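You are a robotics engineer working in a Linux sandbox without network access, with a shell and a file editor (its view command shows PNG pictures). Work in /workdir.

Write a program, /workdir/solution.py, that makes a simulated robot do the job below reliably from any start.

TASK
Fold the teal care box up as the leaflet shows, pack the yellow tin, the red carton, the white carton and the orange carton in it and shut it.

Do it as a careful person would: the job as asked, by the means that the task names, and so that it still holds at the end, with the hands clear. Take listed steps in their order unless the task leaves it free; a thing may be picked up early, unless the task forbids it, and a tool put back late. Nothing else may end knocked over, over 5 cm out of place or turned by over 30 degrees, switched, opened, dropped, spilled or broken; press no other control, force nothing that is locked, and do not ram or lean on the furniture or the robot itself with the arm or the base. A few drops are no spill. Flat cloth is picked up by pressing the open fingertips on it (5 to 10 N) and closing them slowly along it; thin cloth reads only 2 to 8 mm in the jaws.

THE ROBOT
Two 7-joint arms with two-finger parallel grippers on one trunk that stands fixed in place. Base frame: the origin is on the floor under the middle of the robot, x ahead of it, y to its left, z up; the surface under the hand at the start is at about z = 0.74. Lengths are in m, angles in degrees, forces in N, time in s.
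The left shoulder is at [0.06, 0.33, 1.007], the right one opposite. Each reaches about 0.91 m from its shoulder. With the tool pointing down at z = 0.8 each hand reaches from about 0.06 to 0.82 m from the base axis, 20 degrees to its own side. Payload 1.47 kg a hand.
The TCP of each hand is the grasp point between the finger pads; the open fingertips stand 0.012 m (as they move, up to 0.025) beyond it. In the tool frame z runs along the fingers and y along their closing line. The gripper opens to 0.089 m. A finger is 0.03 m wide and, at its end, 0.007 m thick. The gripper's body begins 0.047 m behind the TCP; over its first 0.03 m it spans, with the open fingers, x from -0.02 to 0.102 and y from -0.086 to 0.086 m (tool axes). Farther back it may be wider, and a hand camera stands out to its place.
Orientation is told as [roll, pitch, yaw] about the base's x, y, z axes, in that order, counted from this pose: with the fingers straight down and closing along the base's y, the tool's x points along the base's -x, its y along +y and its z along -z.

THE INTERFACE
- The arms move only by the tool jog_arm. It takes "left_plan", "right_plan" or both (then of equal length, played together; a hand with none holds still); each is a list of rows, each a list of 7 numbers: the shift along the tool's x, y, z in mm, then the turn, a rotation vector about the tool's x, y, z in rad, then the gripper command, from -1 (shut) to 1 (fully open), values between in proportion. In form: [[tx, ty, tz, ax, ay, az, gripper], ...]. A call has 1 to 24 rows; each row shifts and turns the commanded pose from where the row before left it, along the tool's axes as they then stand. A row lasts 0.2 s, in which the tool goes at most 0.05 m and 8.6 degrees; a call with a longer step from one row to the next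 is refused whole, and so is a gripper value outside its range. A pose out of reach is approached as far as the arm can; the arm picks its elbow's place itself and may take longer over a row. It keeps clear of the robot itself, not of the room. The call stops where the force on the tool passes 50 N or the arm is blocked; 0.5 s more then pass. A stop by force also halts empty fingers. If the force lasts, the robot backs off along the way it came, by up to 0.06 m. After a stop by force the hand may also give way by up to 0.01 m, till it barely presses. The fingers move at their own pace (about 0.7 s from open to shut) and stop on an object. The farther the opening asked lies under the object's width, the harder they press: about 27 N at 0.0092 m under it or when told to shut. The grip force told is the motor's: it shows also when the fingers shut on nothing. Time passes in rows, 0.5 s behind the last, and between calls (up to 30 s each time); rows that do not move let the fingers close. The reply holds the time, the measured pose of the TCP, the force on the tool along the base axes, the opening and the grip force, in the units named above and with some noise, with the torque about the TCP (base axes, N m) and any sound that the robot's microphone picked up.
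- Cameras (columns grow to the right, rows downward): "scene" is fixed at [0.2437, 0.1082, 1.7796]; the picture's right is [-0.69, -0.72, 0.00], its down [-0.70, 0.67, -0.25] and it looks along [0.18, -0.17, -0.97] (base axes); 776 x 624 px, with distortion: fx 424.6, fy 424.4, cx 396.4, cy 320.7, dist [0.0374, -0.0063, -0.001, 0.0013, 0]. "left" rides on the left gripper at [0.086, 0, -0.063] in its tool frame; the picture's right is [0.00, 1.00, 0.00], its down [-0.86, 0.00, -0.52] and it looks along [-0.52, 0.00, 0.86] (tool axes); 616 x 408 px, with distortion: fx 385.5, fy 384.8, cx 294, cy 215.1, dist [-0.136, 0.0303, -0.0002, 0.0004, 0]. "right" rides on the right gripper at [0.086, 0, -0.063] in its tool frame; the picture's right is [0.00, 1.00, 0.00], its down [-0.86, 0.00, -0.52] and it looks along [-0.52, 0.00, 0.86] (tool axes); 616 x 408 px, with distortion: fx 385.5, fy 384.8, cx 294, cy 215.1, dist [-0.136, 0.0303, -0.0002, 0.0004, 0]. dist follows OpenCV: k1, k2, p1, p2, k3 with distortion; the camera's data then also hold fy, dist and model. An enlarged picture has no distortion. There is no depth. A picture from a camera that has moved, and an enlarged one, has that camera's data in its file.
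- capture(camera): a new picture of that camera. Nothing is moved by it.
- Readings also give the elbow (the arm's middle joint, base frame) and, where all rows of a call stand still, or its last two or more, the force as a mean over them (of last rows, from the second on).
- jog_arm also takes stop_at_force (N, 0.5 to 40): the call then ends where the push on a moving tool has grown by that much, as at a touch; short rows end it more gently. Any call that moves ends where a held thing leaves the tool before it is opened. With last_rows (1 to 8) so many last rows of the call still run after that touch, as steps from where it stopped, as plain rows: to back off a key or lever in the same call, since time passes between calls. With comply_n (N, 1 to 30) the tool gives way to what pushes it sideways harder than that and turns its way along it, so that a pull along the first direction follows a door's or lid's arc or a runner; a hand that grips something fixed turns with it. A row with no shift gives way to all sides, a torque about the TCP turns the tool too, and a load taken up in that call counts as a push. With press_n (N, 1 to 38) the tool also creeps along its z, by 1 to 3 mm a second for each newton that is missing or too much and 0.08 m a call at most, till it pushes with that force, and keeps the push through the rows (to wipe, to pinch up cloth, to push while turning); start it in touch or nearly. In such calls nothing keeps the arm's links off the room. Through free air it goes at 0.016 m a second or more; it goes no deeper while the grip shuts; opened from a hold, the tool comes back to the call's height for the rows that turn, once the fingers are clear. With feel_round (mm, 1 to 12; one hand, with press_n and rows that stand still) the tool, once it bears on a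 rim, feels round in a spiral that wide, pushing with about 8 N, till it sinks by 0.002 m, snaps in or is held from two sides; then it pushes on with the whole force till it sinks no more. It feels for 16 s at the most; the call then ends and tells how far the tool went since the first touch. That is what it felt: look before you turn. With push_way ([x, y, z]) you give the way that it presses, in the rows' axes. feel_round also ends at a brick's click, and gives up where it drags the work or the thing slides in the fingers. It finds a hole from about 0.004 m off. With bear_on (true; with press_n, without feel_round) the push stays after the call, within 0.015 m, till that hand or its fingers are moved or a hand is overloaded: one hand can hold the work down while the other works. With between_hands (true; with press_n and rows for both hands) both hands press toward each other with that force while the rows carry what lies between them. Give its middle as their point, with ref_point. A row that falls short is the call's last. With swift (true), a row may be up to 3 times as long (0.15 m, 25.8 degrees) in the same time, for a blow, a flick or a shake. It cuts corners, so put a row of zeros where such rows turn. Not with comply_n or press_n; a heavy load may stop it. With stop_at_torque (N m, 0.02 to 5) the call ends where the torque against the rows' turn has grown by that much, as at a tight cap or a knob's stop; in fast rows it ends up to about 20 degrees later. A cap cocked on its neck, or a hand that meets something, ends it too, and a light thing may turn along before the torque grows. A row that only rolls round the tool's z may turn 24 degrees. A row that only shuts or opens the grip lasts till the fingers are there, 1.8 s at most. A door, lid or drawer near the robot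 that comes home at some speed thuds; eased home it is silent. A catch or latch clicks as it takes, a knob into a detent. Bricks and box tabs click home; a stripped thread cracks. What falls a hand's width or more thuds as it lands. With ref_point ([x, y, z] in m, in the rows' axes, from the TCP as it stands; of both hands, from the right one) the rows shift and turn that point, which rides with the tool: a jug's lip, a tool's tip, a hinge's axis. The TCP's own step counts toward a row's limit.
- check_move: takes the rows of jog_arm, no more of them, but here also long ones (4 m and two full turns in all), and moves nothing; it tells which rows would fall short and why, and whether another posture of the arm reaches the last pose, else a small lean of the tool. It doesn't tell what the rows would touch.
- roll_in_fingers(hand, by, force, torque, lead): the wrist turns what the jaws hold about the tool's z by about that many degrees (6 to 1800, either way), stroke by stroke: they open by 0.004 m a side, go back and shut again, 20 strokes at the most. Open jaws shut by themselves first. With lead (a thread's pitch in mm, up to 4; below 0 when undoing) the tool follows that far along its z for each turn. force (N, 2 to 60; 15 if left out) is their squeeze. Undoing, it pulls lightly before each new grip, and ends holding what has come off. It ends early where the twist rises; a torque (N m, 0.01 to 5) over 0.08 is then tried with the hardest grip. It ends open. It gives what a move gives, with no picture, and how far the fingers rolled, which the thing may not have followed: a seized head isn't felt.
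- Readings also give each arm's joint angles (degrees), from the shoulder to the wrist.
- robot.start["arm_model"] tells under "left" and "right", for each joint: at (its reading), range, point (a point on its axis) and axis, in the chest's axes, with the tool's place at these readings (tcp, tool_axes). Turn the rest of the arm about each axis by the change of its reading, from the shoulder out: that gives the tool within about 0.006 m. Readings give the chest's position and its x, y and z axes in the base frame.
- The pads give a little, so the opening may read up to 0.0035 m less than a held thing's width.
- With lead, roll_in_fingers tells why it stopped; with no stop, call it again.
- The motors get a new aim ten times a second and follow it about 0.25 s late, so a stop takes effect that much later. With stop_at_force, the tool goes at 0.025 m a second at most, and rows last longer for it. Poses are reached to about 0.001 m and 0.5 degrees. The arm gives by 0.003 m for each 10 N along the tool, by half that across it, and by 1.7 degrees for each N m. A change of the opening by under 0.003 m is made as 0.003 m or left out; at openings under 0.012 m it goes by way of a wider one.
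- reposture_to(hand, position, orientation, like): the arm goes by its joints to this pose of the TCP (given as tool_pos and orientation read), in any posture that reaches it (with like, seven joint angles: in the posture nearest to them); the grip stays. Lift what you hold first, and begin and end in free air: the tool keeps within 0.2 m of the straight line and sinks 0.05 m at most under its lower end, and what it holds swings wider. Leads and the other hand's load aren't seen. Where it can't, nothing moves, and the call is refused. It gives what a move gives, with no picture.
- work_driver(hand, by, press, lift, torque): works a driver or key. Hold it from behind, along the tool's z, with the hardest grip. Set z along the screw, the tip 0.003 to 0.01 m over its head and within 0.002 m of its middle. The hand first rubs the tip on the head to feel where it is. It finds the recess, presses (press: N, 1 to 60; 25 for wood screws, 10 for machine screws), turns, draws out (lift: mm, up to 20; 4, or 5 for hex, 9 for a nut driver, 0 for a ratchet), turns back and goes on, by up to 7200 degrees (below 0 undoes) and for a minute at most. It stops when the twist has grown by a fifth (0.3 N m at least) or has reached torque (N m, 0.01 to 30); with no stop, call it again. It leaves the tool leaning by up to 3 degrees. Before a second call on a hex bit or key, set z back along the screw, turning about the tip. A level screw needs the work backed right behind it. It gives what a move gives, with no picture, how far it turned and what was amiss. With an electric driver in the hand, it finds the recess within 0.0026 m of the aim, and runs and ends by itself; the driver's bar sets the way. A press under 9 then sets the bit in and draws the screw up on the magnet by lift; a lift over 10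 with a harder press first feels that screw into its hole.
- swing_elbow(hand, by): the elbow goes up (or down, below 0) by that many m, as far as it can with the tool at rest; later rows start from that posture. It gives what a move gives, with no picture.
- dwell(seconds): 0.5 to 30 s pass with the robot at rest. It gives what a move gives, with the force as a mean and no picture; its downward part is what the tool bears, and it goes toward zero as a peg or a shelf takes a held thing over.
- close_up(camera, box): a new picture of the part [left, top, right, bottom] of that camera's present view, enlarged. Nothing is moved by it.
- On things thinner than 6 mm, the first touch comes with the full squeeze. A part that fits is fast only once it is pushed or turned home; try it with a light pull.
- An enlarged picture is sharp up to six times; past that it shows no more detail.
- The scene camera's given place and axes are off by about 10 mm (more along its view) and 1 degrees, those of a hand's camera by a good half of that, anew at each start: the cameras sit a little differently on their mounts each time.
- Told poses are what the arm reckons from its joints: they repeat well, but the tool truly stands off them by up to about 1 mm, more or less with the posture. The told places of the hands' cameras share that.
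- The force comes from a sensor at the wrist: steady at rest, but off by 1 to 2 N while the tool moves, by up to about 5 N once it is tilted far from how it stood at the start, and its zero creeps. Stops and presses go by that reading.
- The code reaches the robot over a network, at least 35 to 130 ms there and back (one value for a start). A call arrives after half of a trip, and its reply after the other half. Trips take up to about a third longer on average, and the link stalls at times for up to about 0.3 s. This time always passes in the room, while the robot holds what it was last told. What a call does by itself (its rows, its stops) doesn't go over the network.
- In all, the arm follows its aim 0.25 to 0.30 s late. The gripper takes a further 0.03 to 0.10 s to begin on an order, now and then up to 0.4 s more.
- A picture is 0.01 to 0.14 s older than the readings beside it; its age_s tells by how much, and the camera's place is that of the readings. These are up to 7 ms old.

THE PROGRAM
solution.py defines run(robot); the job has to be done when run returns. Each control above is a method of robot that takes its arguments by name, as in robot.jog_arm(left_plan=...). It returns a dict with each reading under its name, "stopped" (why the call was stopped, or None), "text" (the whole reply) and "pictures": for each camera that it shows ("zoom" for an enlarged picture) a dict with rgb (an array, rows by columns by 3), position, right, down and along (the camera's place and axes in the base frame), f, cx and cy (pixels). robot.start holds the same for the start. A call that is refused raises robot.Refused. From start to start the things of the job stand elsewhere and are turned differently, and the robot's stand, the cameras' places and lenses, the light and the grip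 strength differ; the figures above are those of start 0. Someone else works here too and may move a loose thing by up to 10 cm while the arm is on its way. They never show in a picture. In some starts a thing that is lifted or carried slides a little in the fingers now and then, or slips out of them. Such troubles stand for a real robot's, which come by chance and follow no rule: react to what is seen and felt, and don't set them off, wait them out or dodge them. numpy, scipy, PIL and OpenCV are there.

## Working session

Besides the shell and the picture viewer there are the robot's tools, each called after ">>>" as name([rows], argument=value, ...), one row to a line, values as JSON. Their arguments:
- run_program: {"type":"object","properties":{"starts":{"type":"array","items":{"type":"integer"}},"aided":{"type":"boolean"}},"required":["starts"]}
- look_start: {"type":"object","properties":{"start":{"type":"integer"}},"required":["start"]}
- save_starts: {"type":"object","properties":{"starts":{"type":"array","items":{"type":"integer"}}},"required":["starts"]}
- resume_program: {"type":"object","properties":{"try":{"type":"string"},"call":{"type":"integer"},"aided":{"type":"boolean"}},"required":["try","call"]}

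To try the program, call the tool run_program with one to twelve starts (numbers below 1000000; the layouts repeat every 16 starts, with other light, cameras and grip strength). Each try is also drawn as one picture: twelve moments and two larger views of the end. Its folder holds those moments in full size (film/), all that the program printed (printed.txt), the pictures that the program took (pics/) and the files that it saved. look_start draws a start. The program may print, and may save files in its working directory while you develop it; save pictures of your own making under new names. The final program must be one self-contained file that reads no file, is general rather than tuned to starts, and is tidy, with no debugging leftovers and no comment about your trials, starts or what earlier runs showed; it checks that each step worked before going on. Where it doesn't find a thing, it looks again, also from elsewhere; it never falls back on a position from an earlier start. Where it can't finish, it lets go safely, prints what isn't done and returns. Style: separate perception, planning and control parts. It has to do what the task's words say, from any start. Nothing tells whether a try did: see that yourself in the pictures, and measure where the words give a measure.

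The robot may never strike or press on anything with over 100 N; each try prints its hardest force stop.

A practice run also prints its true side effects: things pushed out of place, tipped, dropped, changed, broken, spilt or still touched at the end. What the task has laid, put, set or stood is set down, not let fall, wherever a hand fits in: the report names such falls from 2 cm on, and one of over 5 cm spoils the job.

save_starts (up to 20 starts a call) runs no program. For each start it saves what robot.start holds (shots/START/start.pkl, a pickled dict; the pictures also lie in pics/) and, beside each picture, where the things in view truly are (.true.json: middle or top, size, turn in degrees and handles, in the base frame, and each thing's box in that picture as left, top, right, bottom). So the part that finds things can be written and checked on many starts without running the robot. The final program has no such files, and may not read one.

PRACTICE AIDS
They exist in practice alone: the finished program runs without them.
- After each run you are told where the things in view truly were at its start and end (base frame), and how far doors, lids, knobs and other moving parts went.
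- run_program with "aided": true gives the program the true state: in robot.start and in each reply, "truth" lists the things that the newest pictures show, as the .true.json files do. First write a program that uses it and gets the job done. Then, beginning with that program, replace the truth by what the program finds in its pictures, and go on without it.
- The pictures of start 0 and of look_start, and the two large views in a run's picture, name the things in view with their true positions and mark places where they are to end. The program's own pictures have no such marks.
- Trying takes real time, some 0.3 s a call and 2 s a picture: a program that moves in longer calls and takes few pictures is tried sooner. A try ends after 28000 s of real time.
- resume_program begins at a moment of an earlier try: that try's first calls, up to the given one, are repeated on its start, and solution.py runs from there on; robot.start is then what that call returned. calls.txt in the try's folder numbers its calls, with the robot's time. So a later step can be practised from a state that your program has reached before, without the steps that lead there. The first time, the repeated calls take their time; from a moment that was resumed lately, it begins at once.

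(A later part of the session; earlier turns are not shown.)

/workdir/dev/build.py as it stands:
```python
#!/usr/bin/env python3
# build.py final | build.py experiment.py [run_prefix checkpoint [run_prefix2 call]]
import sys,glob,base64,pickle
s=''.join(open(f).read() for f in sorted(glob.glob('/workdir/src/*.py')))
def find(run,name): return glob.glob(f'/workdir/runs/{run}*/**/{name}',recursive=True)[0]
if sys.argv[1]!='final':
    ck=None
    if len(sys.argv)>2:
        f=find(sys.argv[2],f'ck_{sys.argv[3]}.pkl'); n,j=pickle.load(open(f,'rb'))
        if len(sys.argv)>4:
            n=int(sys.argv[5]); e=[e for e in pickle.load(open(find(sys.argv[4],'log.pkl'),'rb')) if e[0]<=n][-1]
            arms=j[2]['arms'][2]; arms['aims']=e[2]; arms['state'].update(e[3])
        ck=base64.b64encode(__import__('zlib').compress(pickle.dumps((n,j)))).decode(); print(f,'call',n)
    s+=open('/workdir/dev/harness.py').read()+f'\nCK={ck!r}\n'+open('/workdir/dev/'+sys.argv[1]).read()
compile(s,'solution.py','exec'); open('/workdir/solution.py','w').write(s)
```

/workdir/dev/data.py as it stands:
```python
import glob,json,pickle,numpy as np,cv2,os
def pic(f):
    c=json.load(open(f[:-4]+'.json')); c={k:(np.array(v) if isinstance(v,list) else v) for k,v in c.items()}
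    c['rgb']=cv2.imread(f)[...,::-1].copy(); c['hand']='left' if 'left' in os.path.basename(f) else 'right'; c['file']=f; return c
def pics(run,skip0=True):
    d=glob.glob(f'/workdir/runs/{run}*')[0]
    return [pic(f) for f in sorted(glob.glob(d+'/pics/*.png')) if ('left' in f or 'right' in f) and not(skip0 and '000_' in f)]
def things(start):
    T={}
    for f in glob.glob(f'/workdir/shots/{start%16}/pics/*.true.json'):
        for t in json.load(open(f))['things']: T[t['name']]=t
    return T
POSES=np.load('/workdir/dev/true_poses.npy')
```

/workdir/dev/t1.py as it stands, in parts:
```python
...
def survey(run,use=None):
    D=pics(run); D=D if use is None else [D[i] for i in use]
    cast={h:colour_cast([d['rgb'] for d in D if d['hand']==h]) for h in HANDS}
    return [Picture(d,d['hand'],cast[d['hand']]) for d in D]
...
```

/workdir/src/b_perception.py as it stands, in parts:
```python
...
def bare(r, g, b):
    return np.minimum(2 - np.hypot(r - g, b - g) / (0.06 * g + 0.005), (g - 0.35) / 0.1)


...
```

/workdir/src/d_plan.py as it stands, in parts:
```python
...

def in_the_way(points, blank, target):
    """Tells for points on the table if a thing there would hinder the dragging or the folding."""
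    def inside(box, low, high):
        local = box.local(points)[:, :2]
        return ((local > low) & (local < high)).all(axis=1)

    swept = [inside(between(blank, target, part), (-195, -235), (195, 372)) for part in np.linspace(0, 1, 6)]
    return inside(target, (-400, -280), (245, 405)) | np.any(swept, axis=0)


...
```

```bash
        self.hold(self.lid_hand, 0, 220, 8, 12, X)
        tray, lid = flat_fold(0, END_CREASE, -Y, 2 * END_CREASE), flat_fold(0, END_CREASE, Y, 204)
        pusher = self.holder(self.front_hand, 12)
        lowering = [pusher.at(box, tray.crease + tray.radial(angle) * 100 + tray.onwards(angle) * 5)
                    for angle in arc(48, 0, 6)]
        arms.move(self.front_hand, *self.leaving(self.front_hand, 100), lowering[0])
        rising = [Fingers(leaning(Y, 12 - angle), X).at(box, lid.crease + lid.radial(angle) * 138 + lid.onwards(angle) * 4)
                  for angle in np.maximum(0, arc(-6, 42, 6))]
        arms.follow({self.front_hand: lowering, self.lid_hand: rising})
        arms.follow({self.front_hand: [self.raised(lowering[-1], 80)],
                     self.lid_hand: [Fingers(-UP, X).at(box, vec(0, 180, 175))]})
        self.anchor = None

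    def swing_lid(self, lid, pusher):
        """With the tray held by its front wall, takes the back wall upright and the lid over till it is nearly shut."""
        box, arms = self.box, self.arms
        fingers = self.holder(self.front_hand, 50)
        spot = vec(0, -70, 53.7 + fingers.extent(-UP))
        self.travel(self.front_hand, fingers.at(box, spot + UP * 5))
        arms.move(self.front_hand, fingers.at(box, spot), fingers.at(box, spot, -UP * 15), step=6)
        both = flat_fold(0, END_CREASE, Y, 204)
        arms.move(self.lid_hand, Fingers(leaning(Y, 20), X).at(box, vec(0, 345, 170)), pusher.at(box, vec(0, 345, 50)),
                  pusher.at(box, both.contact(pusher, 10, 15)))
        arms.move(self.lid_hand, *[pusher.at(box, both.contact(pusher, angle, 18)) for angle in arc(12, 90, 8)],
                  *[pusher.at(box, lid.face(pusher, angle, np.interp(angle, [95, 130], [130, 90]))) for angle in arc(95, 143, 8)])

    def shut_lid(self):
        """One hand bends the flap in behind the front wall while the other backs the box and presses the lid home."""
        box, arms, front, back = self.box, self.arms, self.front_hand, self.lid_hand
        lid = Fold(vec(0, END_CREASE, 52.5), Y, UP, LID_LENGTH, 170)
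        pusher, tucker, presser = self.holder(back, 45), self.holder(front, 52), self.holder(front, 35)

        def tucking(angle, bend, force=0.0):
            flap = Fold(lid.crease + lid.radial(angle) * LID_LENGTH, lid.radial(angle), lid.onwards(angle), FLAP_WIDTH, 200)
            return tucker.at(box, flap.face(tucker, bend, 30), flap.onwards(bend) * force)

        def hook(lean, z, gap=0.0, force=0.0):
            return Fingers(leaning(Y, lean), X, 70, Y).at(box, vec(0, 83.1 + gap, z), -Y * force if force else None)

        self.swing_lid(lid, pusher)
        arms.move(front, *self.leaving(front, 62), tucker.at(box, vec(0, -125, 66)), tucker.at(box, vec(0, -125, 105)))
        arms.move(back, *[pusher.at(box, lid.face(pusher, angle, 90), lid.push(angle, 90)) for angle in arc(146, 154, 4)])
        arms.move(front, tucking(150, 35))
        arms.move(front, tucking(154, 45), tucking(157, 57, 1), step=5)
        arms.move(back, pusher.at(box, lid.face(pusher, 150, 90)), pusher.at(box, vec(0, 45, 115)),
                  *[hook(32, 85, 10)] * 2, hook(32, 46, 10))
        arms.move(back, hook(32, 46), step=5)
        bends = arc(62, 100, 6)
        arms.follow({front: [tucking(157, bend, (bend - 50) / 10) for bend in bends],
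                     back: [hook(32, 46, 0, (bend - 50) / 10) for bend in bends]}, step=8, rest=1)
        arms.follow({front: [tucking(angle, 100, 5) for angle in (160, 163, 166)],
                     back: [hook(lean, z, 0, 5) for lean, z in ((29, 44), (26, 42), (23, 39))]}, step=5)
        here = self.tip(front, tucker)
        arms.follow({front: [tucker.at(box, here - Y * 6)], back: [hook(21, 36, 0, 2)]}, step=3)
        arms.follow({front: [tucker.at(box, here - Y * 16)], back: [hook(20, 34)]}, step=3)
        arms.move(back, hook(18, 31), step=3)
        arms.move(front, tucker.at(box, vec(0, -90, 85)), presser.at(box, vec(0, -62, 80)))
        arms.move(front, presser.at(box, vec(0, -62, 57)), presser.at(box, vec(0, -62, 55), -UP * 10), step=6)
        arms.move(back, hook(18, 36, 6), hook(18, 120, 30))
        for z in (58, 62, 120):
            arms.move(front, presser.at(box, vec(0, -62, z)), step=12)
E
cat > src/g_pack.py <<'E'


# ---------------------------------------------------------------------------------------------------------------
# The job: handling the items
# ---------------------------------------------------------------------------------------------------------------

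class Packer(Worker):
    LIFT = 30.0

    def hand_for(self, item):
        return "left" if item.name in self.left_items else "right"

    def other(self, hand):
        return HANDS[1 - HANDS.index(hand)]

    def watch(self, hand):
        """A view of the tray from a hand's own side, clear of the other hand's work."""
        eye = vec(0, 330, 370) if hand == self.lid_hand else vec(0, -290, 340)
        return gaze(self.box.world(eye), self.box.axes @ (UP * 25 - eye), OUTWARDS[hand])

    def crowding(self, item, points):
        """How badly points on a hand come up against the other items, the box or what else stands on the table."""
        heights = GROUND.local(points)[:, 2]
        cost = np.maximum(0, 25 - self.table.clearance(points) - heights / 5).sum() / 10
        for other in ITEMS:
            if other is not item:
                place = self.places[other.name]
                local = (points - place.origin) @ turn(UP, place.yaw) * 1000
                cost += 4 * (np.abs(local) < (other.length / 2 + 3, other.width / 2 + 3, other.height)).all(axis=1).sum()
        if self.formed:
            x, y, z = self.box.local(points).T
            cost += 4 * ((np.abs(x) < 110) & (y > -90) & (y < 310) & (z < np.interp(y, [90, 220], [58, 145]))).sum()
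        return cost

    def best_grasp(self, item):
        hand, place = self.hand_for(item), self.places[item.name]
        for grasp in grasps(item, place, hand, lambda points: self.crowding(item, points)):
            if all(self.arms.reaches(hand, grasp.pose(place, rise)) for rise in (0, 110)):
                return grasp
        raise Trouble("the %s is out of reach" % item.name)

    def seek(self, item):
        """Looks for an item from over where it was last seen, and then from all over that side of the table."""
        hand, last = self.hand_for(item), self.places[item.name]
        for view in (overhead(last.origin, 0.4), *survey_views(hand)):
            place = locate(self.look({hand: view}, 190), item.shape, last, 0.4)
            if place:
                self.places[item.name] = place
                return
        raise Trouble("lost sight of the %s" % item.name)

    def holds(self, hand, grasp):
        return abs(self.arms.opening(hand) - grasp.width + 1) < 5

    def take(self, item):
        """Grips an item after a look from just over it. Gives the grasp."""
        hand, arms = self.hand_for(item), self.arms
        for _ in range(6):
            grasp, before = self.best_grasp(item), self.places[item.name]
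            place = locate(self.look({hand: grasp.pose(before, 110, FULL_OPEN)}, 190 if self.formed else 110), item.shape, before)
            if place is None:
                self.seek(item)
                continue
            swing = wrap(place.yaw - before.yaw, item.shape.period)
            place = self.places[item.name] = Place(place.origin, before.yaw + swing)
            if np.linalg.norm(place.origin - before.origin) > 0.02 or abs(swing) > 15:
                continue
            arms.move(hand, grasp.pose(place, 60, grasp.opening), grasp.pose(place, 22, grasp.opening))
            if not arms.feel(hand, grasp.pose(place, 0, grasp.opening), 5, 5):
                arms.move(hand, grasp.pose(place), rest=1)
                if self.holds(hand, grasp):
                    return grasp
                arms.move(hand, grasp.pose(place, 0, grasp.opening), rest=1)
        raise Trouble("could not get hold of the %s" % item.name)

    def carry(self, hand, grasp, poses):
        """Tells if the item is still in the fingers at the end."""
        self.arms.move(hand, *poses, step=30, rest=1, carrying=True)
        return self.holds(hand, grasp)

    def release(self, hand, opening, height):
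        """Opens the fingers where they are and lifts them."""
        here = self.arms.pose(hand)._replace(opening=opening)
        self.arms.move(hand, here, rest=1)
        self.arms.move(hand, self.raised(here, height))

    def set_aside(self, item, grasp):
        """Carries an item, low over the table, to where it is out of the way and easy to take."""
        hand, place = self.hand_for(item), self.places[item.name]
        others = [other.origin for name, other in self.places.items() if name != item.name]
        target = self.box if self.formed else work_place(self.table, self.box)
        spot = Place(parking_spot(self.table, hand, place.origin, others, lambda points: in_the_way(points, self.box, target)),
                     place.yaw)
        if self.carry(hand, grasp, [grasp.pose(place, self.LIFT), grasp.pose(spot, self.LIFT), grasp.pose(spot, 12)]):
            self.arms.feel(hand, grasp.pose(spot, -1), 4, 5)
        self.places[item.name] = Place(vec(*self.arms.pose(hand).position[:2], TABLE_LEVEL), place.yaw)
        self.release(hand, grasp.opening, 60)
        self.seek(item)

    def put_in(self, item, grasp, point):
        """Carries an item into the tray and sets it down at a point of the floor."""
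        hand, arms, place = self.hand_for(item), self.arms, self.places[item.name]
        yaw = (90.0 * OUTWARDS[hand][1] if item is TIN else 0.0) - grasp.twist

        def at(spot, offset=0.0):
            return grasp.pose(Place(self.box.world(spot) - offset, yaw + wrap(self.box.yaw, 180)))

        over = vec(point[0], point[1], 62)
        held = self.carry(hand, grasp, [grasp.pose(place, self.LIFT), *map(at, way_in(self.box.local(place.origin))), at(over)])
        if held:
            self.find_box(TRAY, {self.other(hand): self.watch(self.other(hand))})
            self.eyes.take([hand])
            held = self.carry(hand, grasp, [at(over)])
        if held:
            arms.feel(hand, at(point - UP), 4, 5)
        self.places[item.name] = Place(vec(*arms.pose(hand).position[:2], TABLE_LEVEL), yaw)
        self.release(hand, grasp.width + 7, 75)

    def pack(self):
        self.formed = True
        self.find_box(TRAY, {hand: self.watch(hand) for hand in HANDS}, 190)
        for hand, column in ((self.lid_hand, -1), (self.front_hand, 1)):
            for item, row in zip([item for item in ITEMS if self.hand_for(item) == hand], (-1, 1)):
                grasp = self.take(item)
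                while not grasp.plain:
                    self.set_aside(item, grasp)
                    grasp = self.take(item)
                self.put_in(item, grasp, slot(item, column, row))
            self.travel(hand, self.watch(hand), 190)
        self.find_box(TRAY, {self.front_hand: self.above(0, 0.3)})
E
git mv src/e_job.py /tmp/ 2>/dev/null || mv src/e_job.py bak/e_job_old.py
cat > src/h_job.py <<'E'


# ---------------------------------------------------------------------------------------------------------------
# The job: its steps in their order
# ---------------------------------------------------------------------------------------------------------------

class Job(Folder, Packer):
    def survey(self):
        """Looks over the table till the blank and all the items are found."""
        arms, views = self.arms, {hand: survey_views(hand) for hand in HANDS}
        arms.follow({hand: [arms.pose(hand)._replace(position=X * min(0.42, arms.pose(hand).position[0]) + OUTWARDS[hand] * 0.3 + UP * 1.13)]
                     for hand in HANDS})
        for hand in HANDS:
            arms.reposture(hand, views[hand][0])
        shots, blank = [], None
        for count, poses in enumerate(zip(*views.values()), 1):
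            arms.follow({hand: [pose] for hand, pose in zip(HANDS, poses)}, rest=1)
            shots += self.eyes.shoot(HANDS)
            if count < 4:
                continue
            pictures = self.eyes.develop(shots)
            blank = blank or self.eyes.learn(pictures)
            self.places = {item.name: locate(pictures, item.shape, Place(vec(0.58, 0, TABLE_LEVEL), 0.0), 0.7) for item in ITEMS}
            if blank and all(self.places.values()):
                break
        else:
            missing = [name for name, place in (("teal box", blank), *self.places.items()) if not place]
            raise Trouble("did not find the " + " or the ".join(missing))
        self.box = BoxFrame(*blank)
        self.table = Table(pictures, [(BLANK, blank)] + [(item.shape, self.places[item.name]) for item in ITEMS])
        self.left_items = sorted(self.places, key=lambda name: -self.places[name].origin[1])[:2]
        self.formed = False

    def make_room(self):
        """Puts aside the items that lie where the blank or the hands have to go."""
        for item in ITEMS:
            for _ in range(4):
                if not in_the_way(self.places[item.name].origin[None], self.box, work_place(self.table, self.box))[0]:
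                    break
                self.set_aside(item, self.take(item))
            else:
                raise Trouble("could not put the %s aside" % item.name)

    def straighten(self):
        """Drags the blank to the place where it is folded."""
        for _ in range(8):
            self.make_room()
            middle = self.box.world(Y * 70)
            self.find_box(BLANK, {hand: overhead(middle + OUTWARDS[hand] * 0.16, 0.37) for hand in HANDS})
            target = work_place(self.table, self.box)
            errors = target.local(self.box.world([vec(0, -30, 0), vec(0, 200, 0)])) - [vec(0, -30, 0), vec(0, 200, 0)]
            if (np.abs(errors) < (5, 15, 1)).all():
                return
            self.drag(target)
        raise Trouble("could not slide the blank to the table's edge")

    def shut(self):
        self.shut_lid()
        self.look({hand: self.watch(hand) for hand in HANDS}, 190)

    def steps(self):
        return [("find the things", self.survey), ("lay the blank straight", self.straighten),
                ("fold the sides up", self.fold_sides), ("fold the ears in", self.fold_ears),
                ("fold the front wall", self.fold_front), ("fold the back wall", self.raise_back),
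                ("fold the lid's wings and flap", self.fold_lid_edges), ("stand the tray on the table", self.lower_tray),
                ("pack the box", self.pack), ("shut the box", self.shut)]
E
python3 - <<'E'
p='/workdir/dev/harness.py'; s=open(p).read()
s=s.replace("return BoxFrame(x[:2],x[2],0.74)","return BoxFrame(x[:2],x[2])")
s=s.replace("if hasattr(job,'eyes'): job.eyes.arms=job.arms","job.eyes.arms=job.arms")
s=s.replace("{k:_plain(v) for k,v in o.__dict__.items() if not(k=='arms' and type(o).__name__!='Job')}","{k:(v.astype('f4') if k=='grid' else _plain(v)) for k,v in o.__dict__.items() if not(k=='arms' and type(o).__name__!='Job')}")
s=s.replace("_pk.loads(_b64.b64decode(CK))","_pk.loads(__import__('zlib').decompress(_b64.b64decode(CK)))")
s+='''
def steps(job,first=0,last=99):
    for i,(what,step) in list(enumerate(job.steps()))[first:last]:
        step(); checkpoint(job,f's{i+1}')
'''
open(p,'w').write(s)
p='/workdir/dev/build.py'; s=open(p).read()
s=s.replace("base64.b64encode(pickle.dumps((n,j)))","base64.b64encode(__import__('zlib').compress(pickle.dumps((n,j))))")
open(p,'w').write(s)
E
cat > dev/all.py <<'E'
def experiment(job): steps(job)
E
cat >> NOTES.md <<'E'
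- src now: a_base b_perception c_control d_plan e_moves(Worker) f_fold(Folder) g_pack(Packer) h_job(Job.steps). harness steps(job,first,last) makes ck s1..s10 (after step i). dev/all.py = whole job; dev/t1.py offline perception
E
cat > dev/t2.py <<'E'
import sys; sys.path.insert(0,'/workdir/dev')
from t1 import *
ims=[]
for s in range(16,24):
    st=pickle.load(open(f'/workdir/shots/{s%16}/start.pkl','rb'))
    class R: start=st
    job=Job(R); t0=time.time(); P=job.eyes.develop([(d['hand'],d) for d in pics(f'059_start{s}')])
    blank=job.eyes.learn(P); T=things(s)
    job.places={it.name:locate(P,it.shape,Place(vec(.58,0,.74),0.),.7) for it in ITEMS}
    job.box=BoxFrame(*blank); job.table=Table(P,[(BLANK,blank)]+[(it.shape,job.places[it.name]) for it in ITEMS]); job.formed=False
    job.left_items=sorted(job.places,key=lambda n:-job.places[n].origin[1])[:2]; t1=time.time()
    tg=work_place(job.table,job.box); o=f'{s} edge {job.table.edge:.4f} t{t1-t0:.1f}'
    im=np.dstack([job.table.room_map.clip(0,80)*3,job.table.tall_map.clip(0,150),0*job.table.room_map]).astype('u1')
    im[...,2]=in_the_way(job.table.grid.reshape(-1,3),job.box,tg).reshape(im.shape[:2])*160
    c=lambda p:job.table.cells(p[None])[0][::-1].tolist()
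    for it in ITEMS:
        p=job.places[it.name]; g=job.best_grasp(it); o+=f' | {it.name[:3]} {(p.origin-T[it.name]["centre"])[:2]*1000} side{wrap(p.yaw+g.twist):.0f} lean{g.lean} w{g.width} c{job.crowding(it,g.outside(p)):.1f}'
        cv2.circle(im,c(p.origin),8,(0,0,0),2)
        if in_the_way(p.origin[None],job.box,tg)[0]:
            sp=parking_spot(job.table,job.hand_for(it),p.origin,[q.origin for n,q in job.places.items() if n!=it.name],lambda x:in_the_way(x,job.box,tg))
            cv2.line(im,c(p.origin),c(sp),(255,255,255),2); job.places[it.name]=Place(sp,p.yaw); o+=' >'
    print(o,f't{time.time()-t1:.1f}'); ims.append(im[320:110:-1,::-1])
cv2.imwrite('/tmp/a.png',np.vstack([np.hstack(ims[:4]),np.hstack(ims[4:])]))
E
python3 dev/t2.py
```

```text
16 edge 0.2988 t2.0 | red [-1.3  0.6] side89 lean0 w42 c0.0 > | yel [-0.3  0.5] side30 lean0 w52 c0.0 > | whi [-0.  -0.4] side-12 lean0 w36 c0.0 > | ora [-0.8  0. ] side33 lean0 w34 c0.0 t0.1
17 edge 0.4002 t1.8 | red [-0.1  0.7] side-5 lean0 w42 c0.0 | yel [0.9 0.5] side30 lean-12 w52 c0.0 | whi [0.6 1.2] side7 lean0 w36 c0.0 | ora [1.3 0.7] side4 lean0 w34 c0.0 > t0.2
18 edge 0.3008 t1.8 | red [0.5 0. ] side30 lean0 w42 c0.0 > | yel [ 0.9 -0.1] side29 lean0 w52 c0.0 > | whi [0.1 0.7] side-66 lean0 w36 c0.0 | ora [0.6 0.9] side23 lean0 w34 c0.0 t0.1
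19 edge 0.4499 t1.8 | red [-0.8 -0.7] side102 lean0 w42 c0.0 > | yel [-0.3  0.1] side29 lean0 w52 c0.0 > | whi [0.9 1.1] side-63 lean0 w36 c0.0 > | ora [1.  1.3] side-69 lean0 w34 c0.0 t0.1
20 edge 0.3495 t1.8 | red [ 1.4 -0.3] side29 lean0 w42 c0.0 > | yel [ 1.1 -0.8] side29 lean0 w52 c0.0 | whi [-1.  -0.7] side-83 lean0 w36 c0.0 > | ora [-0.9 -0.6] side22 lean0 w34 c0.0 > t0.1
21 edge 0.2990 t1.8 | red [ 0.9 -0.6] side24 lean0 w42 c0.0 > | yel [0.8 0.1] side30 lean0 w52 c0.0 | whi [-1.2  1.1] side-40 lean0 w36 c0.0 | ora [-1.6 -0. ] side-23 lean0 w34 c0.0 t0.1
22 edge 0.3493 t1.8 | red [0.2 0.8] side-6 lean0 w42 c0.0 > | yel [-0.5  0.9] side30 lean0 w52 c0.0 | whi [-0.7 -0.6] side23 lean0 w36 c0.0 | ora [ 0.3 -0.5] side2 lean0 w34 c0.0 t0.1
23 edge 0.3984 t1.8 | red [ 0.1 -0.8] side72 lean0 w42 c0.0 | yel [-0.1 -0.4] side30 lean0 w52 c0.0 | whi [-0.5 -0.3] side-82 lean0 w36 c0.0 | ora [ 0. -1.] side-102 lean0 w34 c0.0 > t0.1
```

View /tmp/a.png

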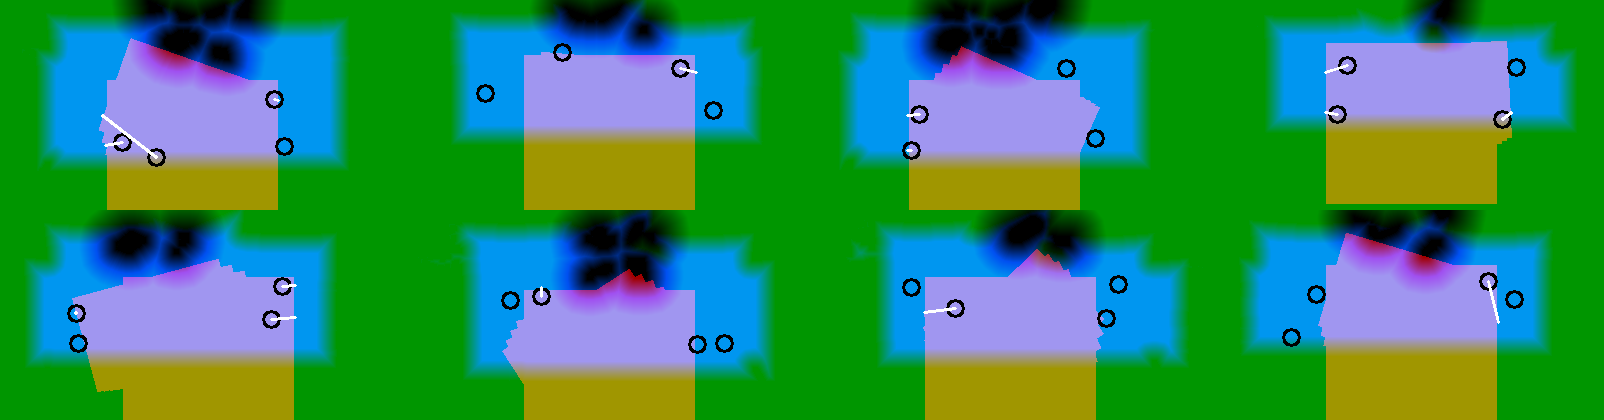

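```bash
cd /workdir; python3 - <<'E'
import sys; sys.path.insert(0,'/workdir/dev')
from t1 import *
ims=[]
for s in range(16,24):
    P=survey(f'059_start{s}')
    row=[]
    for i in (0,4):
        c=cv2.GaussianBlur(P[i].colour,(0,0),2); d=(c[...,2]-c[...,0])/c[...,1]
        row.append(cv2.resize(cv2.applyColorMap(np.uint8(np.clip((d+.1)/.3,0,1)*255),cv2.COLORMAP_JET),(400,265)))
    ims.append(np.hstack(row))
cv2.imwrite('/tmp/a.png',np.vstack([np.hstack(ims[k:k+2]) for k in range(0,8,2)]))
E
```

```text
(no output)
```

View /tmp/a.png

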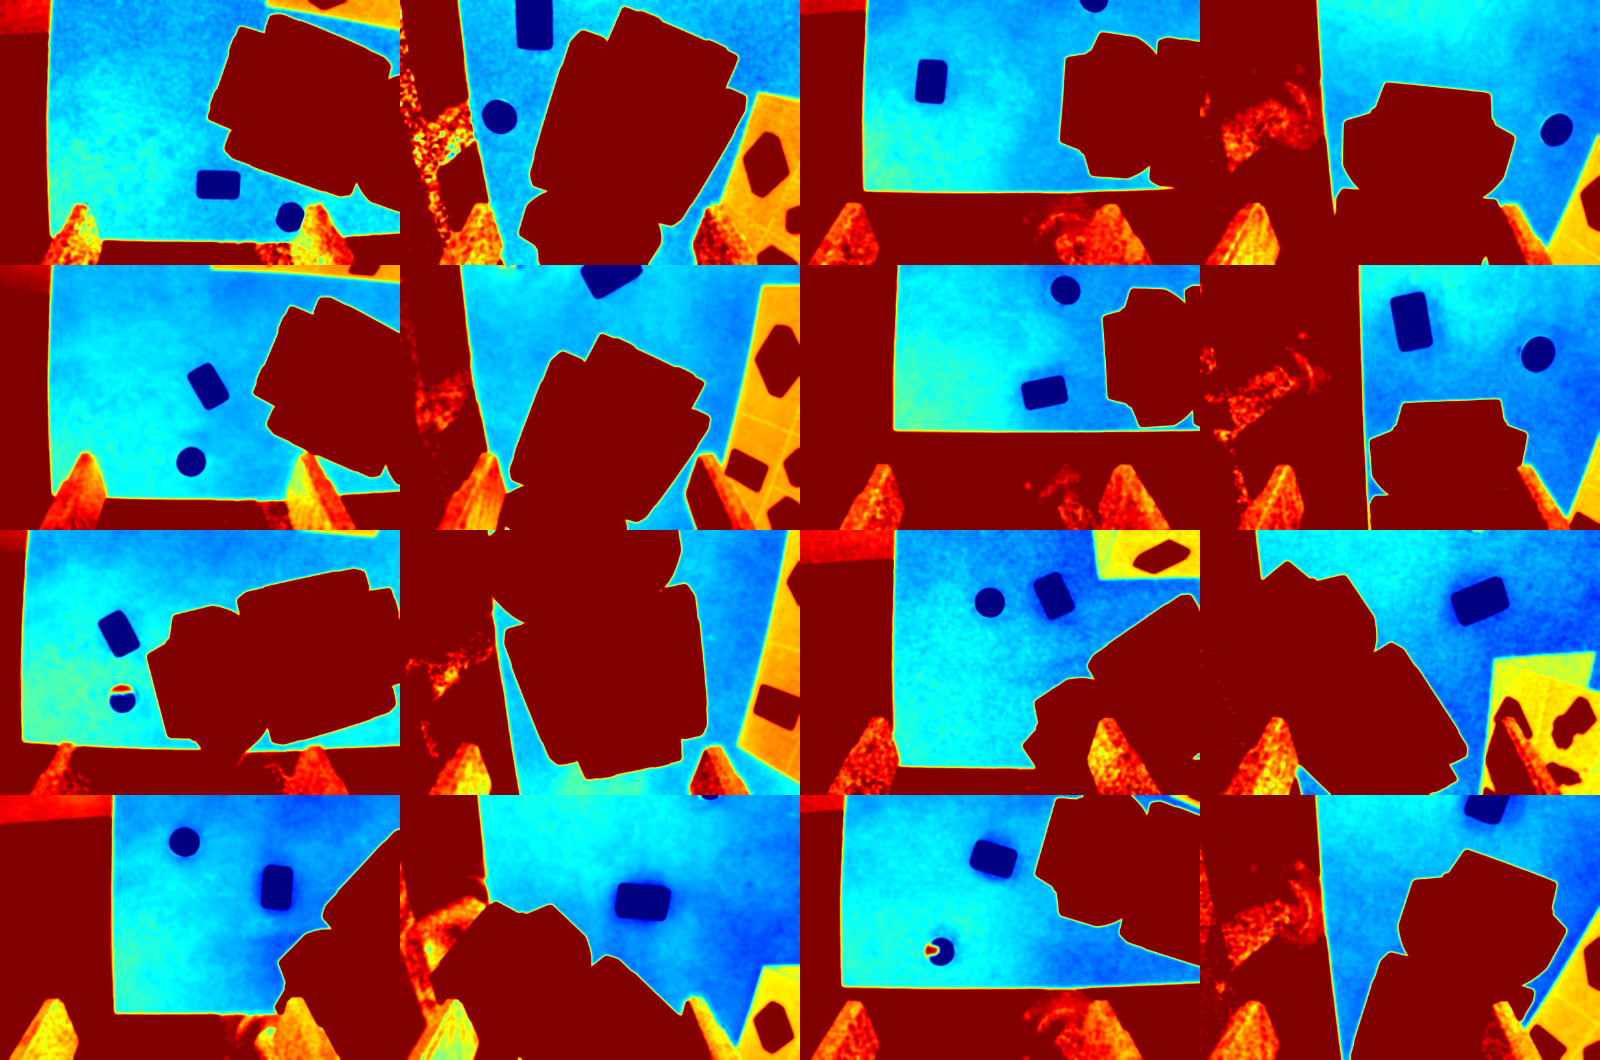

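```bash
cd /workdir; python3 - <<'E'
p='src/b_perception.py'; s=open(p).read()
s=s.replace("    return np.minimum(2 - np.hypot(r - g, b - g) / (0.06 * g + 0.005), (g - 0.35) / 0.1)","    return np.minimum(2 - np.hypot(r - g, b - g) / (0.06 * g + 0.005), (0.075 * g + r - b) / 0.03)")
open(p,'w').write(s)
p='src/d_plan.py'; s=open(p).read()
s=s.replace('def in_the_way(points, blank, target):','def in_the_way(points, blank, target, margin=0.0):').replace("return ((local > low) & (local < high)).all(axis=1)","return ((local + margin > low) & (local - margin < high)).all(axis=1)")
open(p,'w').write(s)
p='src/g_pack.py'; s=open(p).read()
s=s.replace("in_the_way(points, self.box, target)","in_the_way(points, self.box, target, 25)")
open(p,'w').write(s)
E
sed -i 's/in_the_way(x,job.box,tg))/in_the_way(x,job.box,tg,25))/' dev/t2.py; python3 dev/t2.py | cut -c1-60; python3 dev/build.py all.py
```

```text
16 edge 0.2992 t1.9 | red [-1.3  0.6] side89 lean0 w42 c0.0 
17 edge 0.4007 t1.9 | red [-0.1  0.7] side-5 lean0 w42 c0.0 
18 edge 0.3013 t1.9 | red [0.5 0. ] side30 lean0 w42 c0.0 > 
19 edge 0.4499 t1.9 | red [-0.8 -0.7] side102 lean0 w42 c0.0
20 edge 0.3499 t1.9 | red [ 1.4 -0.3] side29 lean0 w42 c0.0 
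21 edge 0.2992 t1.8 | red [ 0.9 -0.6] side24 lean0 w42 c0.0 
22 edge 0.3496 t1.8 | red [0.2 0.8] side-6 lean0 w42 c0.0 > 
23 edge 0.3992 t1.9 | red [ 0.1 -0.8] side72 lean0 w42 c0.0 
```

View /tmp/a.png

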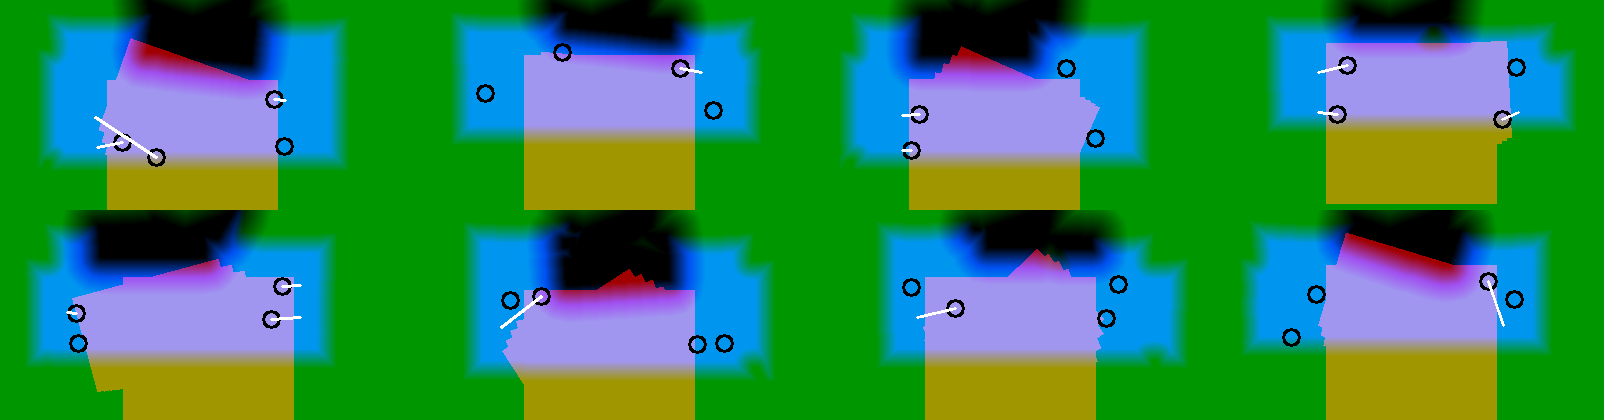

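>>> run_program(starts=[19,16,25,24], aided=true)

```text
start 19: the program ran to its end; ended at 310 s after 169 calls; force stops 1, the hardest at 50 N; side effects: care box lid is still touched; picture: runs/060_start19/film.png
truly, at the start (base frame, m): teal care box middle [0.612, -0.19, 0.741], turned 3.0 degrees; yellow tin middle [0.72, 0.224, 0.75], turned 55.0 degrees; teal care box inside top [0.612, -0.188, 0.743], turned 3.0 degrees; red carton middle [0.524, 0.265, 0.75], turned 102.0 degrees; white carton middle [0.505, -0.397, 0.749], turned 117.0 degrees; orange carton middle [0.712, -0.453, 0.75], turned 111.0 degrees; teal care box left front ear middle [0.491, -0.303, 0.741], turned to -0.0 degrees (shut 90.0, open 0.0); teal care box left side middle [0.485, -0.196, 0.741], turned to 0.0 degrees (shut 90.0, open 0.0); teal care box wall top middle [0.619, -0.326, 0.741], turned to -0.0 degrees (shut 90.0, open 0.0); teal care box inner wall middle [0.62, -0.354, 0.741], turned to -0.0 degrees (shut 90.0, open 0.0); teal care box front wall middle [0.617, -0.297, 0.741], turned to -0.0 degrees (shut 90.0, open 0.0); teal care box left lid wing middle [0.485, 0.017, 0.741], turned to 0.0 degrees (shut 90.0, open 0.0); teal care box left back ear middle [0.48, -0.089, 0.741], turned to 0.0 degrees (shut 90.0, open 0.0); teal care box lid middle [0.602, 0.019, 0.741], turned to 0.0 degrees (shut 90.0, open 0.0); teal care box lid flap middle [0.597, 0.117, 0.741], turned to 0.0 degrees (shut 90.0, open 0.0); teal care box back wall middle [0.607, -0.083, 0.741], turned to -0.0 degrees (shut 90.0, open 0.0)
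truly, at the end (base frame, m): teal care box middle [0.568, -0.085, 0.78], turned 0.0 degrees; yellow tin middle [0.688, 0.34, 0.75], turned 55.0 degrees; red carton middle [0.53, 0.339, 0.75], turned 102.0 degrees; white carton middle [0.53, -0.46, 0.749], turned 117.0 degrees; orange carton middle [0.712, -0.453, 0.75], turned 111.0 degrees; teal care box left lid wing middle [0.454, 0.118, 0.754], turned to 40.1 degrees (shut 90.0, open 0.0); teal care box back wall middle [0.567, 0.013, 0.741], turned to 28.0 degrees (shut 90.0, open 0.0); teal care box lid middle [0.566, 0.115, 0.741], turned to 0.0 degrees (shut 90.0, open 0.0); teal care box left back ear middle [0.494, -0.003, 0.765], turned to 88.3 degrees (shut 90.0, open 0.0); teal care box right back ear middle [0.64, -0.003, 0.766], turned to 90.0 degrees (shut 90.0, open 0.0); teal care box right lid wing middle [0.663, 0.119, 0.761], turned to 92.2 degrees (shut 90.0, open 0.0); teal care box left side middle [0.466, -0.073, 0.803], turned to 89.9 degrees (shut 90.0, open 0.0); teal care box lid flap middle [0.566, 0.212, 0.742], turned to 0.1 degrees (shut 90.0, open 0.0); teal care box right side middle [0.669, -0.072, 0.803], turned to 89.9 degrees (shut 90.0, open 0.0); teal care box wall top middle [0.568, -0.13, 0.862], turned to 86.6 degrees (shut 90.0, open 0.0); teal care box front wall middle [0.568, -0.145, 0.841], turned to 89.4 degrees (shut 90.0, open 0.0)
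truly, parts that move: teal care box left front ear turns from 90 (shut) to 0 (open) degrees: -0 at the start, -78.8 to 148 on the way, 90 at the end; teal care box left side turns from 90 (shut) to 0 (open) degrees: 0 at the start, 0 to 162 on the way, 89.9 at the end; teal care box wall top turns from 90 (shut) to 0 (open) degrees: -0 at the start, -0 to 112.7 on the way, 86.6 at the end; teal care box inner wall turns from 90 (shut) to 0 (open) degrees: -0 at the start, -0 to 109.8 on the way, 92.6 at the end; teal care box front wall turns from 90 (shut) to 0 (open) degrees: -0 at the start, -0.1 to 90.6 on the way, 89.4 at the end; teal care box left lid wing turns from 90 (shut) to 0 (open) degrees: 0 at the start, 0 to 99.1 on the way, 40.1 at the end; teal care box left back ear turns from 90 (shut) to 0 (open) degrees: 0 at the start, -78.8 to 172 on the way, 88.3 at the end; teal care box lid turns from 90 (shut) to 0 (open) degrees: 0 at the start, -0.4 to 0.2 on the way, 0 at the end

start 16: the program ran to its end; ended at 80 s after 55 calls; force stops 1, the hardest at 50 N; side effects: care box is still touched; care box lid is still touched; picture: runs/060_start16/film.png
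truly, at the start (base frame, m): teal care box middle [0.568, 0.122, 0.741], turned 160.0 degrees; yellow tin middle [0.351, 0.174, 0.75], turned -166.0 degrees; teal care box inside top [0.567, 0.12, 0.743], turned 160.0 degrees; red carton middle [0.415, 0.313, 0.75], turned -92.0 degrees; white carton middle [0.584, -0.296, 0.749], turned 168.0 degrees; orange carton middle [0.397, -0.336, 0.75], turned -147.0 degrees; teal care box right side middle [0.448, 0.164, 0.741], turned to 0.0 degrees (shut 90.0, open 0.0); teal care box right front ear middle [0.484, 0.265, 0.741], turned to -0.0 degrees (shut 90.0, open 0.0); teal care box lid flap middle [0.466, -0.168, 0.741], turned to 0.0 degrees (shut 90.0, open 0.0); teal care box right back ear middle [0.413, 0.063, 0.741], turned to 0.0 degrees (shut 90.0, open 0.0); teal care box lid middle [0.498, -0.076, 0.741], turned to 0.0 degrees (shut 90.0, open 0.0); teal care box right lid wing middle [0.387, -0.04, 0.741], turned to 0.0 degrees (shut 90.0, open 0.0); teal care box front wall middle [0.604, 0.223, 0.741], turned to -0.0 degrees (shut 90.0, open 0.0); teal care box back wall middle [0.532, 0.02, 0.741], turned to -0.0 degrees (shut 90.0, open 0.0); teal care box wall top middle [0.613, 0.25, 0.741], turned to -0.0 degrees (shut 90.0, open 0.0); teal care box left lid wing middle [0.607, -0.118, 0.741], turned to 0.0 degrees (shut 90.0, open 0.0)
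truly, at the end (base frame, m): teal care box middle [0.472, 0.1, 0.741], turned 170.0 degrees; yellow tin middle [0.511, 0.421, 0.75], turned -166.0 degrees; teal care box inside top [0.471, 0.098, 0.743], turned 170.0 degrees; red carton middle [0.391, 0.41, 0.75], turned -91.0 degrees; white carton middle [0.582, -0.34, 0.749], turned 168.0 degrees; orange carton middle [0.397, -0.336, 0.75], turned -147.0 degrees; teal care box right side middle [0.347, 0.123, 0.742], turned to 0.2 degrees (shut 90.0, open 0.0); teal care box lid middle [0.434, -0.106, 0.741], turned to -0.0 degrees (shut 90.0, open 0.0); teal care box right lid wing middle [0.319, -0.088, 0.742], turned to 0.4 degrees (shut 90.0, open 0.0); teal care box lid flap middle [0.417, -0.202, 0.742], turned to 0.2 degrees (shut 90.0, open 0.0); teal care box right front ear middle [0.366, 0.229, 0.742], turned to 0.0 degrees (shut 90.0, open 0.0); teal care box back wall middle [0.453, -0.005, 0.741], turned to 0.0 degrees (shut 90.0, open 0.0); teal care box front wall middle [0.491, 0.206, 0.742], turned to 0.1 degrees (shut 90.0, open 0.0); teal care box right back ear middle [0.328, 0.018, 0.742], turned to 0.1 degrees (shut 90.0, open 0.0); teal care box wall top middle [0.496, 0.234, 0.742], turned to 0.0 degrees (shut 90.0, open 0.0); teal care box left lid wing middle [0.548, -0.13, 0.742], turned to 0.2 degrees (shut 90.0, open 0.0)
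truly, parts that move: teal care box right side turns from 90 (shut) to 0 (open) degrees: 0 at the start, 0 to 0.2 on the way, 0.2 at the end; teal care box right front ear turns from 90 (shut) to 0 (open) degrees: -0 at the start, -0 to -0 on the way, 0 at the end; teal care box lid flap turns from 90 (shut) to 0 (open) degrees: 0 at the start, 0 to 0.2 on the way, 0.2 at the end; teal care box right back ear turns from 90 (shut) to 0 (open) degrees: 0 at the start, 0 to 0.1 on the way, 0.1 at the end; teal care box lid turns from 90 (shut) to 0 (open) degrees: 0 at the start, 0 to 0 on the way, -0 at the end; teal care box right lid wing turns from 90 (shut) to 0 (open) degrees: 0 at the start, 0 to 0.4 on the way, 0.4 at the end; teal care box front wall turns from 90 (shut) to 0 (open) degrees: -0 at the start, -0 to 0.1 on the way, 0.1 at the end; teal care box back wall turns from 90 (shut) to 0 (open) degrees: -0 at the start, -0 to -0 on the way, 0 at the end

start 25: the program ran to its end; ended at 126 s after 77 calls; force stops 0; side effects: care box is still touched; picture: runs/060_start25/film.png
truly, at the start (base frame, m): teal care box middle [0.392, -0.059, 0.741], turned 13.0 degrees; yellow tin middle [0.447, 0.395, 0.75], turned 1.0 degrees; teal care box inside top [0.391, -0.058, 0.743], turned 13.0 degrees; red carton middle [0.465, 0.306, 0.75], turned -135.0 degrees; white carton middle [0.415, -0.505, 0.749], turned 161.0 degrees; orange carton middle [0.557, -0.384, 0.75], turned -154.0 degrees; teal care box right lid wing middle [0.459, 0.174, 0.741], turned to 0.0 degrees (shut 90.0, open 0.0); teal care box lid middle [0.346, 0.145, 0.741], turned to -0.0 degrees (shut 90.0, open 0.0); teal care box right back ear middle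 [0.492, 0.073, 0.741], turned to 0.0 degrees (shut 90.0, open 0.0); teal care box back wall middle [0.368, 0.045, 0.741], turned to -0.0 degrees (shut 90.0, open 0.0); teal care box wall top middle [0.421, -0.192, 0.741], turned to -0.0 degrees (shut 90.0, open 0.0); teal care box front wall middle [0.415, -0.164, 0.741], turned to -0.0 degrees (shut 90.0, open 0.0); teal care box inner wall middle [0.428, -0.22, 0.741], turned to -0.0 degrees (shut 90.0, open 0.0); teal care box lid flap middle [0.324, 0.24, 0.741], turned to 0.0 degrees (shut 90.0, open 0.0); teal care box right front ear middle [0.539, -0.136, 0.741], turned to -0.0 degrees (shut 90.0, open 0.0); teal care box left front ear middle [0.291, -0.192, 0.741], turned to -0.0 degrees (shut 90.0, open 0.0)
truly, at the end (base frame, m): teal care box middle [0.372, -0.095, 0.741], turned 1.0 degrees; yellow tin middle [0.447, 0.395, 0.75], turned 1.0 degrees; teal care box inside top [0.372, -0.093, 0.743], turned 1.0 degrees; red carton middle [0.55, 0.339, 0.75], turned -135.0 degrees; white carton middle [0.415, -0.505, 0.749], turned 161.0 degrees; orange carton middle [0.557, -0.384, 0.75], turned -154.0 degrees; teal care box left front ear middle [0.253, -0.198, 0.766], turned to -38.7 degrees (shut 90.0, open 0.0); teal care box back wall middle [0.37, 0.013, 0.742], turned to 0.3 degrees (shut 90.0, open 0.0); teal care box left side middle [0.269, -0.097, 0.767], turned to 85.5 degrees (shut 90.0, open 0.0); teal care box right side middle [0.477, -0.093, 0.767], turned to 84.1 degrees (shut 90.0, open 0.0); teal care box right back ear middle [0.492, 0.008, 0.765], turned to -37.9 degrees (shut 90.0, open 0.0); teal care box left back ear middle [0.249, 0.004, 0.765], turned to -38.7 degrees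 (shut 90.0, open 0.0); teal care box front wall middle [0.374, -0.202, 0.742], turned to 0.1 degrees (shut 90.0, open 0.0); teal care box lid middle [0.368, 0.115, 0.742], turned to -0.3 degrees (shut 90.0, open 0.0); teal care box wall top middle [0.375, -0.231, 0.742], turned to -0.0 degrees (shut 90.0, open 0.0); teal care box inner wall middle [0.376, -0.259, 0.742], turned to -0.0 degrees (shut 90.0, open 0.0)
truly, parts that move: teal care box right lid wing turns from 90 (shut) to 0 (open) degrees: 0 at the start, 0 to 0.2 on the way, 0.1 at the end; teal care box lid turns from 90 (shut) to 0 (open) degrees: -0 at the start, -0.3 to -0 on the way, -0.3 at the end; teal care box right back ear turns from 90 (shut) to 0 (open) degrees: 0 at the start, -78.9 to 0.1 on the way, -37.9 at the end; teal care box back wall turns from 90 (shut) to 0 (open) degrees: -0 at the start, -0 to 0.3 on the way, 0.3 at the end; teal care box wall top turns from 90 (shut) to 0 (open) degrees: -0 at the start, -0 to -0 on the way, -0 at the end; teal care box front wall turns from 90 (shut) to 0 (open) degrees: -0 at the start, -0 to 0.2 on the way, 0.1 at the end; teal care box inner wall turns from 90 (shut) to 0 (open) degrees: -0 at the start, -0 to -0 on the way, -0 at the end; teal care box lid flap turns from 90 (shut) to 0 (open) degrees: 0 at the start, 0 to 0.2 on the way, 0.2 at the end

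start 24: the program ran to its end; ended at 121 s after 82 calls; force stops 0; side effects: none; picture: runs/060_start24/film.png
truly, at the start (base frame, m): teal care box middle [0.653, -0.052, 0.741], turned 37.0 degrees; yellow tin middle [0.666, 0.373, 0.75], turned -1.0 degrees; teal care box inside top [0.652, -0.05, 0.743], turned 37.0 degrees; red carton middle [0.699, 0.24, 0.75], turned -119.0 degrees; white carton middle [0.593, -0.441, 0.749], turned 72.0 degrees; orange carton middle [0.7, -0.377, 0.75], turned 34.0 degrees; teal care box lid flap middle [0.469, 0.194, 0.741], turned to 0.0 degrees (shut 90.0, open 0.0); teal care box lid middle [0.528, 0.116, 0.741], turned to 0.0 degrees (shut 90.0, open 0.0); teal care box left lid wing middle [0.432, 0.049, 0.741], turned to 0.0 degrees (shut 90.0, open 0.0); teal care box right lid wing middle [0.619, 0.188, 0.741], turned to 0.0 degrees (shut 90.0, open 0.0); teal care box back wall middle [0.588, 0.034, 0.741], turned to -0.0 degrees (shut 90.0, open 0.0); teal care box left back ear middle [0.487, -0.042, 0.741], turned to 0.0 degrees (shut 90.0, open 0.0); teal care box left side middle [0.551, -0.128, 0.741], turned to 0.0 degrees (shut 90.0, open 0.0); teal care box right back ear middle [0.691, 0.11, 0.741], turned to 0.0 degrees (shut 90.0, open 0.0); teal care box left front ear middle [0.615, -0.214, 0.741], turned to -0.0 degrees (shut 90.0, open 0.0); teal care box right side middle [0.755, 0.024, 0.741], turned to 0.0 degrees (shut 90.0, open 0.0)
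truly, at the end (base frame, m): teal care box middle [0.568, -0.095, 0.742], turned 1.0 degrees; yellow tin middle [0.666, 0.373, 0.75], turned -1.0 degrees; teal care box inside top [0.568, -0.093, 0.743], turned 1.0 degrees; red carton middle [0.581, 0.46, 0.75], turned -119.0 degrees; white carton middle [0.593, -0.441, 0.749], turned 72.0 degrees; orange carton middle [0.7, -0.377, 0.75], turned 34.0 degrees; teal care box lid middle [0.565, 0.114, 0.741], turned to 0.0 degrees (shut 90.0, open 0.0); teal care box front wall middle [0.57, -0.202, 0.742], turned to 0.0 degrees (shut 90.0, open 0.0); teal care box back wall middle [0.566, 0.012, 0.742], turned to -0.0 degrees (shut 90.0, open 0.0); teal care box left side middle [0.441, -0.097, 0.742], turned to 0.2 degrees (shut 90.0, open 0.0); teal care box lid flap middle [0.564, 0.212, 0.742], turned to 0.1 degrees (shut 90.0, open 0.0); teal care box wall top middle [0.57, -0.231, 0.742], turned to -0.0 degrees (shut 90.0, open 0.0); teal care box left lid wing middle [0.448, 0.116, 0.741], turned to -0.0 degrees (shut 90.0, open 0.0); teal care box left front ear middle [0.443, -0.204, 0.742], turned to 0.0 degrees (shut 90.0, open 0.0); teal care box right lid wing middle [0.682, 0.119, 0.742], turned to 0.2 degrees (shut 90.0, open 0.0); teal care box inner wall middle [0.57, -0.259, 0.742], turned to -0.0 degrees (shut 90.0, open 0.0)
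truly, parts that move: teal care box lid flap turns from 90 (shut) to 0 (open) degrees: 0 at the start, 0 to 0.1 on the way, 0.1 at the end; teal care box lid turns from 90 (shut) to 0 (open) degrees: 0 at the start, 0 to 0 on the way, 0 at the end; teal care box left lid wing turns from 90 (shut) to 0 (open) degrees: 0 at the start, 0 to 0 on the way, -0 at the end; teal care box right lid wing turns from 90 (shut) to 0 (open) degrees: 0 at the start, 0 to 0.2 on the way, 0.2 at the end; teal care box back wall turns from 90 (shut) to 0 (open) degrees: -0 at the start, -0 to -0 on the way, -0 at the end; teal care box left back ear turns from 90 (shut) to 0 (open) degrees: 0 at the start, 0 to 0.1 on the way, 0.1 at the end; teal care box left side turns from 90 (shut) to 0 (open) degrees: 0 at the start, 0 to 0.2 on the way, 0.2 at the end; teal care box right back ear turns from 90 (shut) to 0 (open) degrees: 0 at the start, 0 to 0.2 on the way, 0.2 at the end
```

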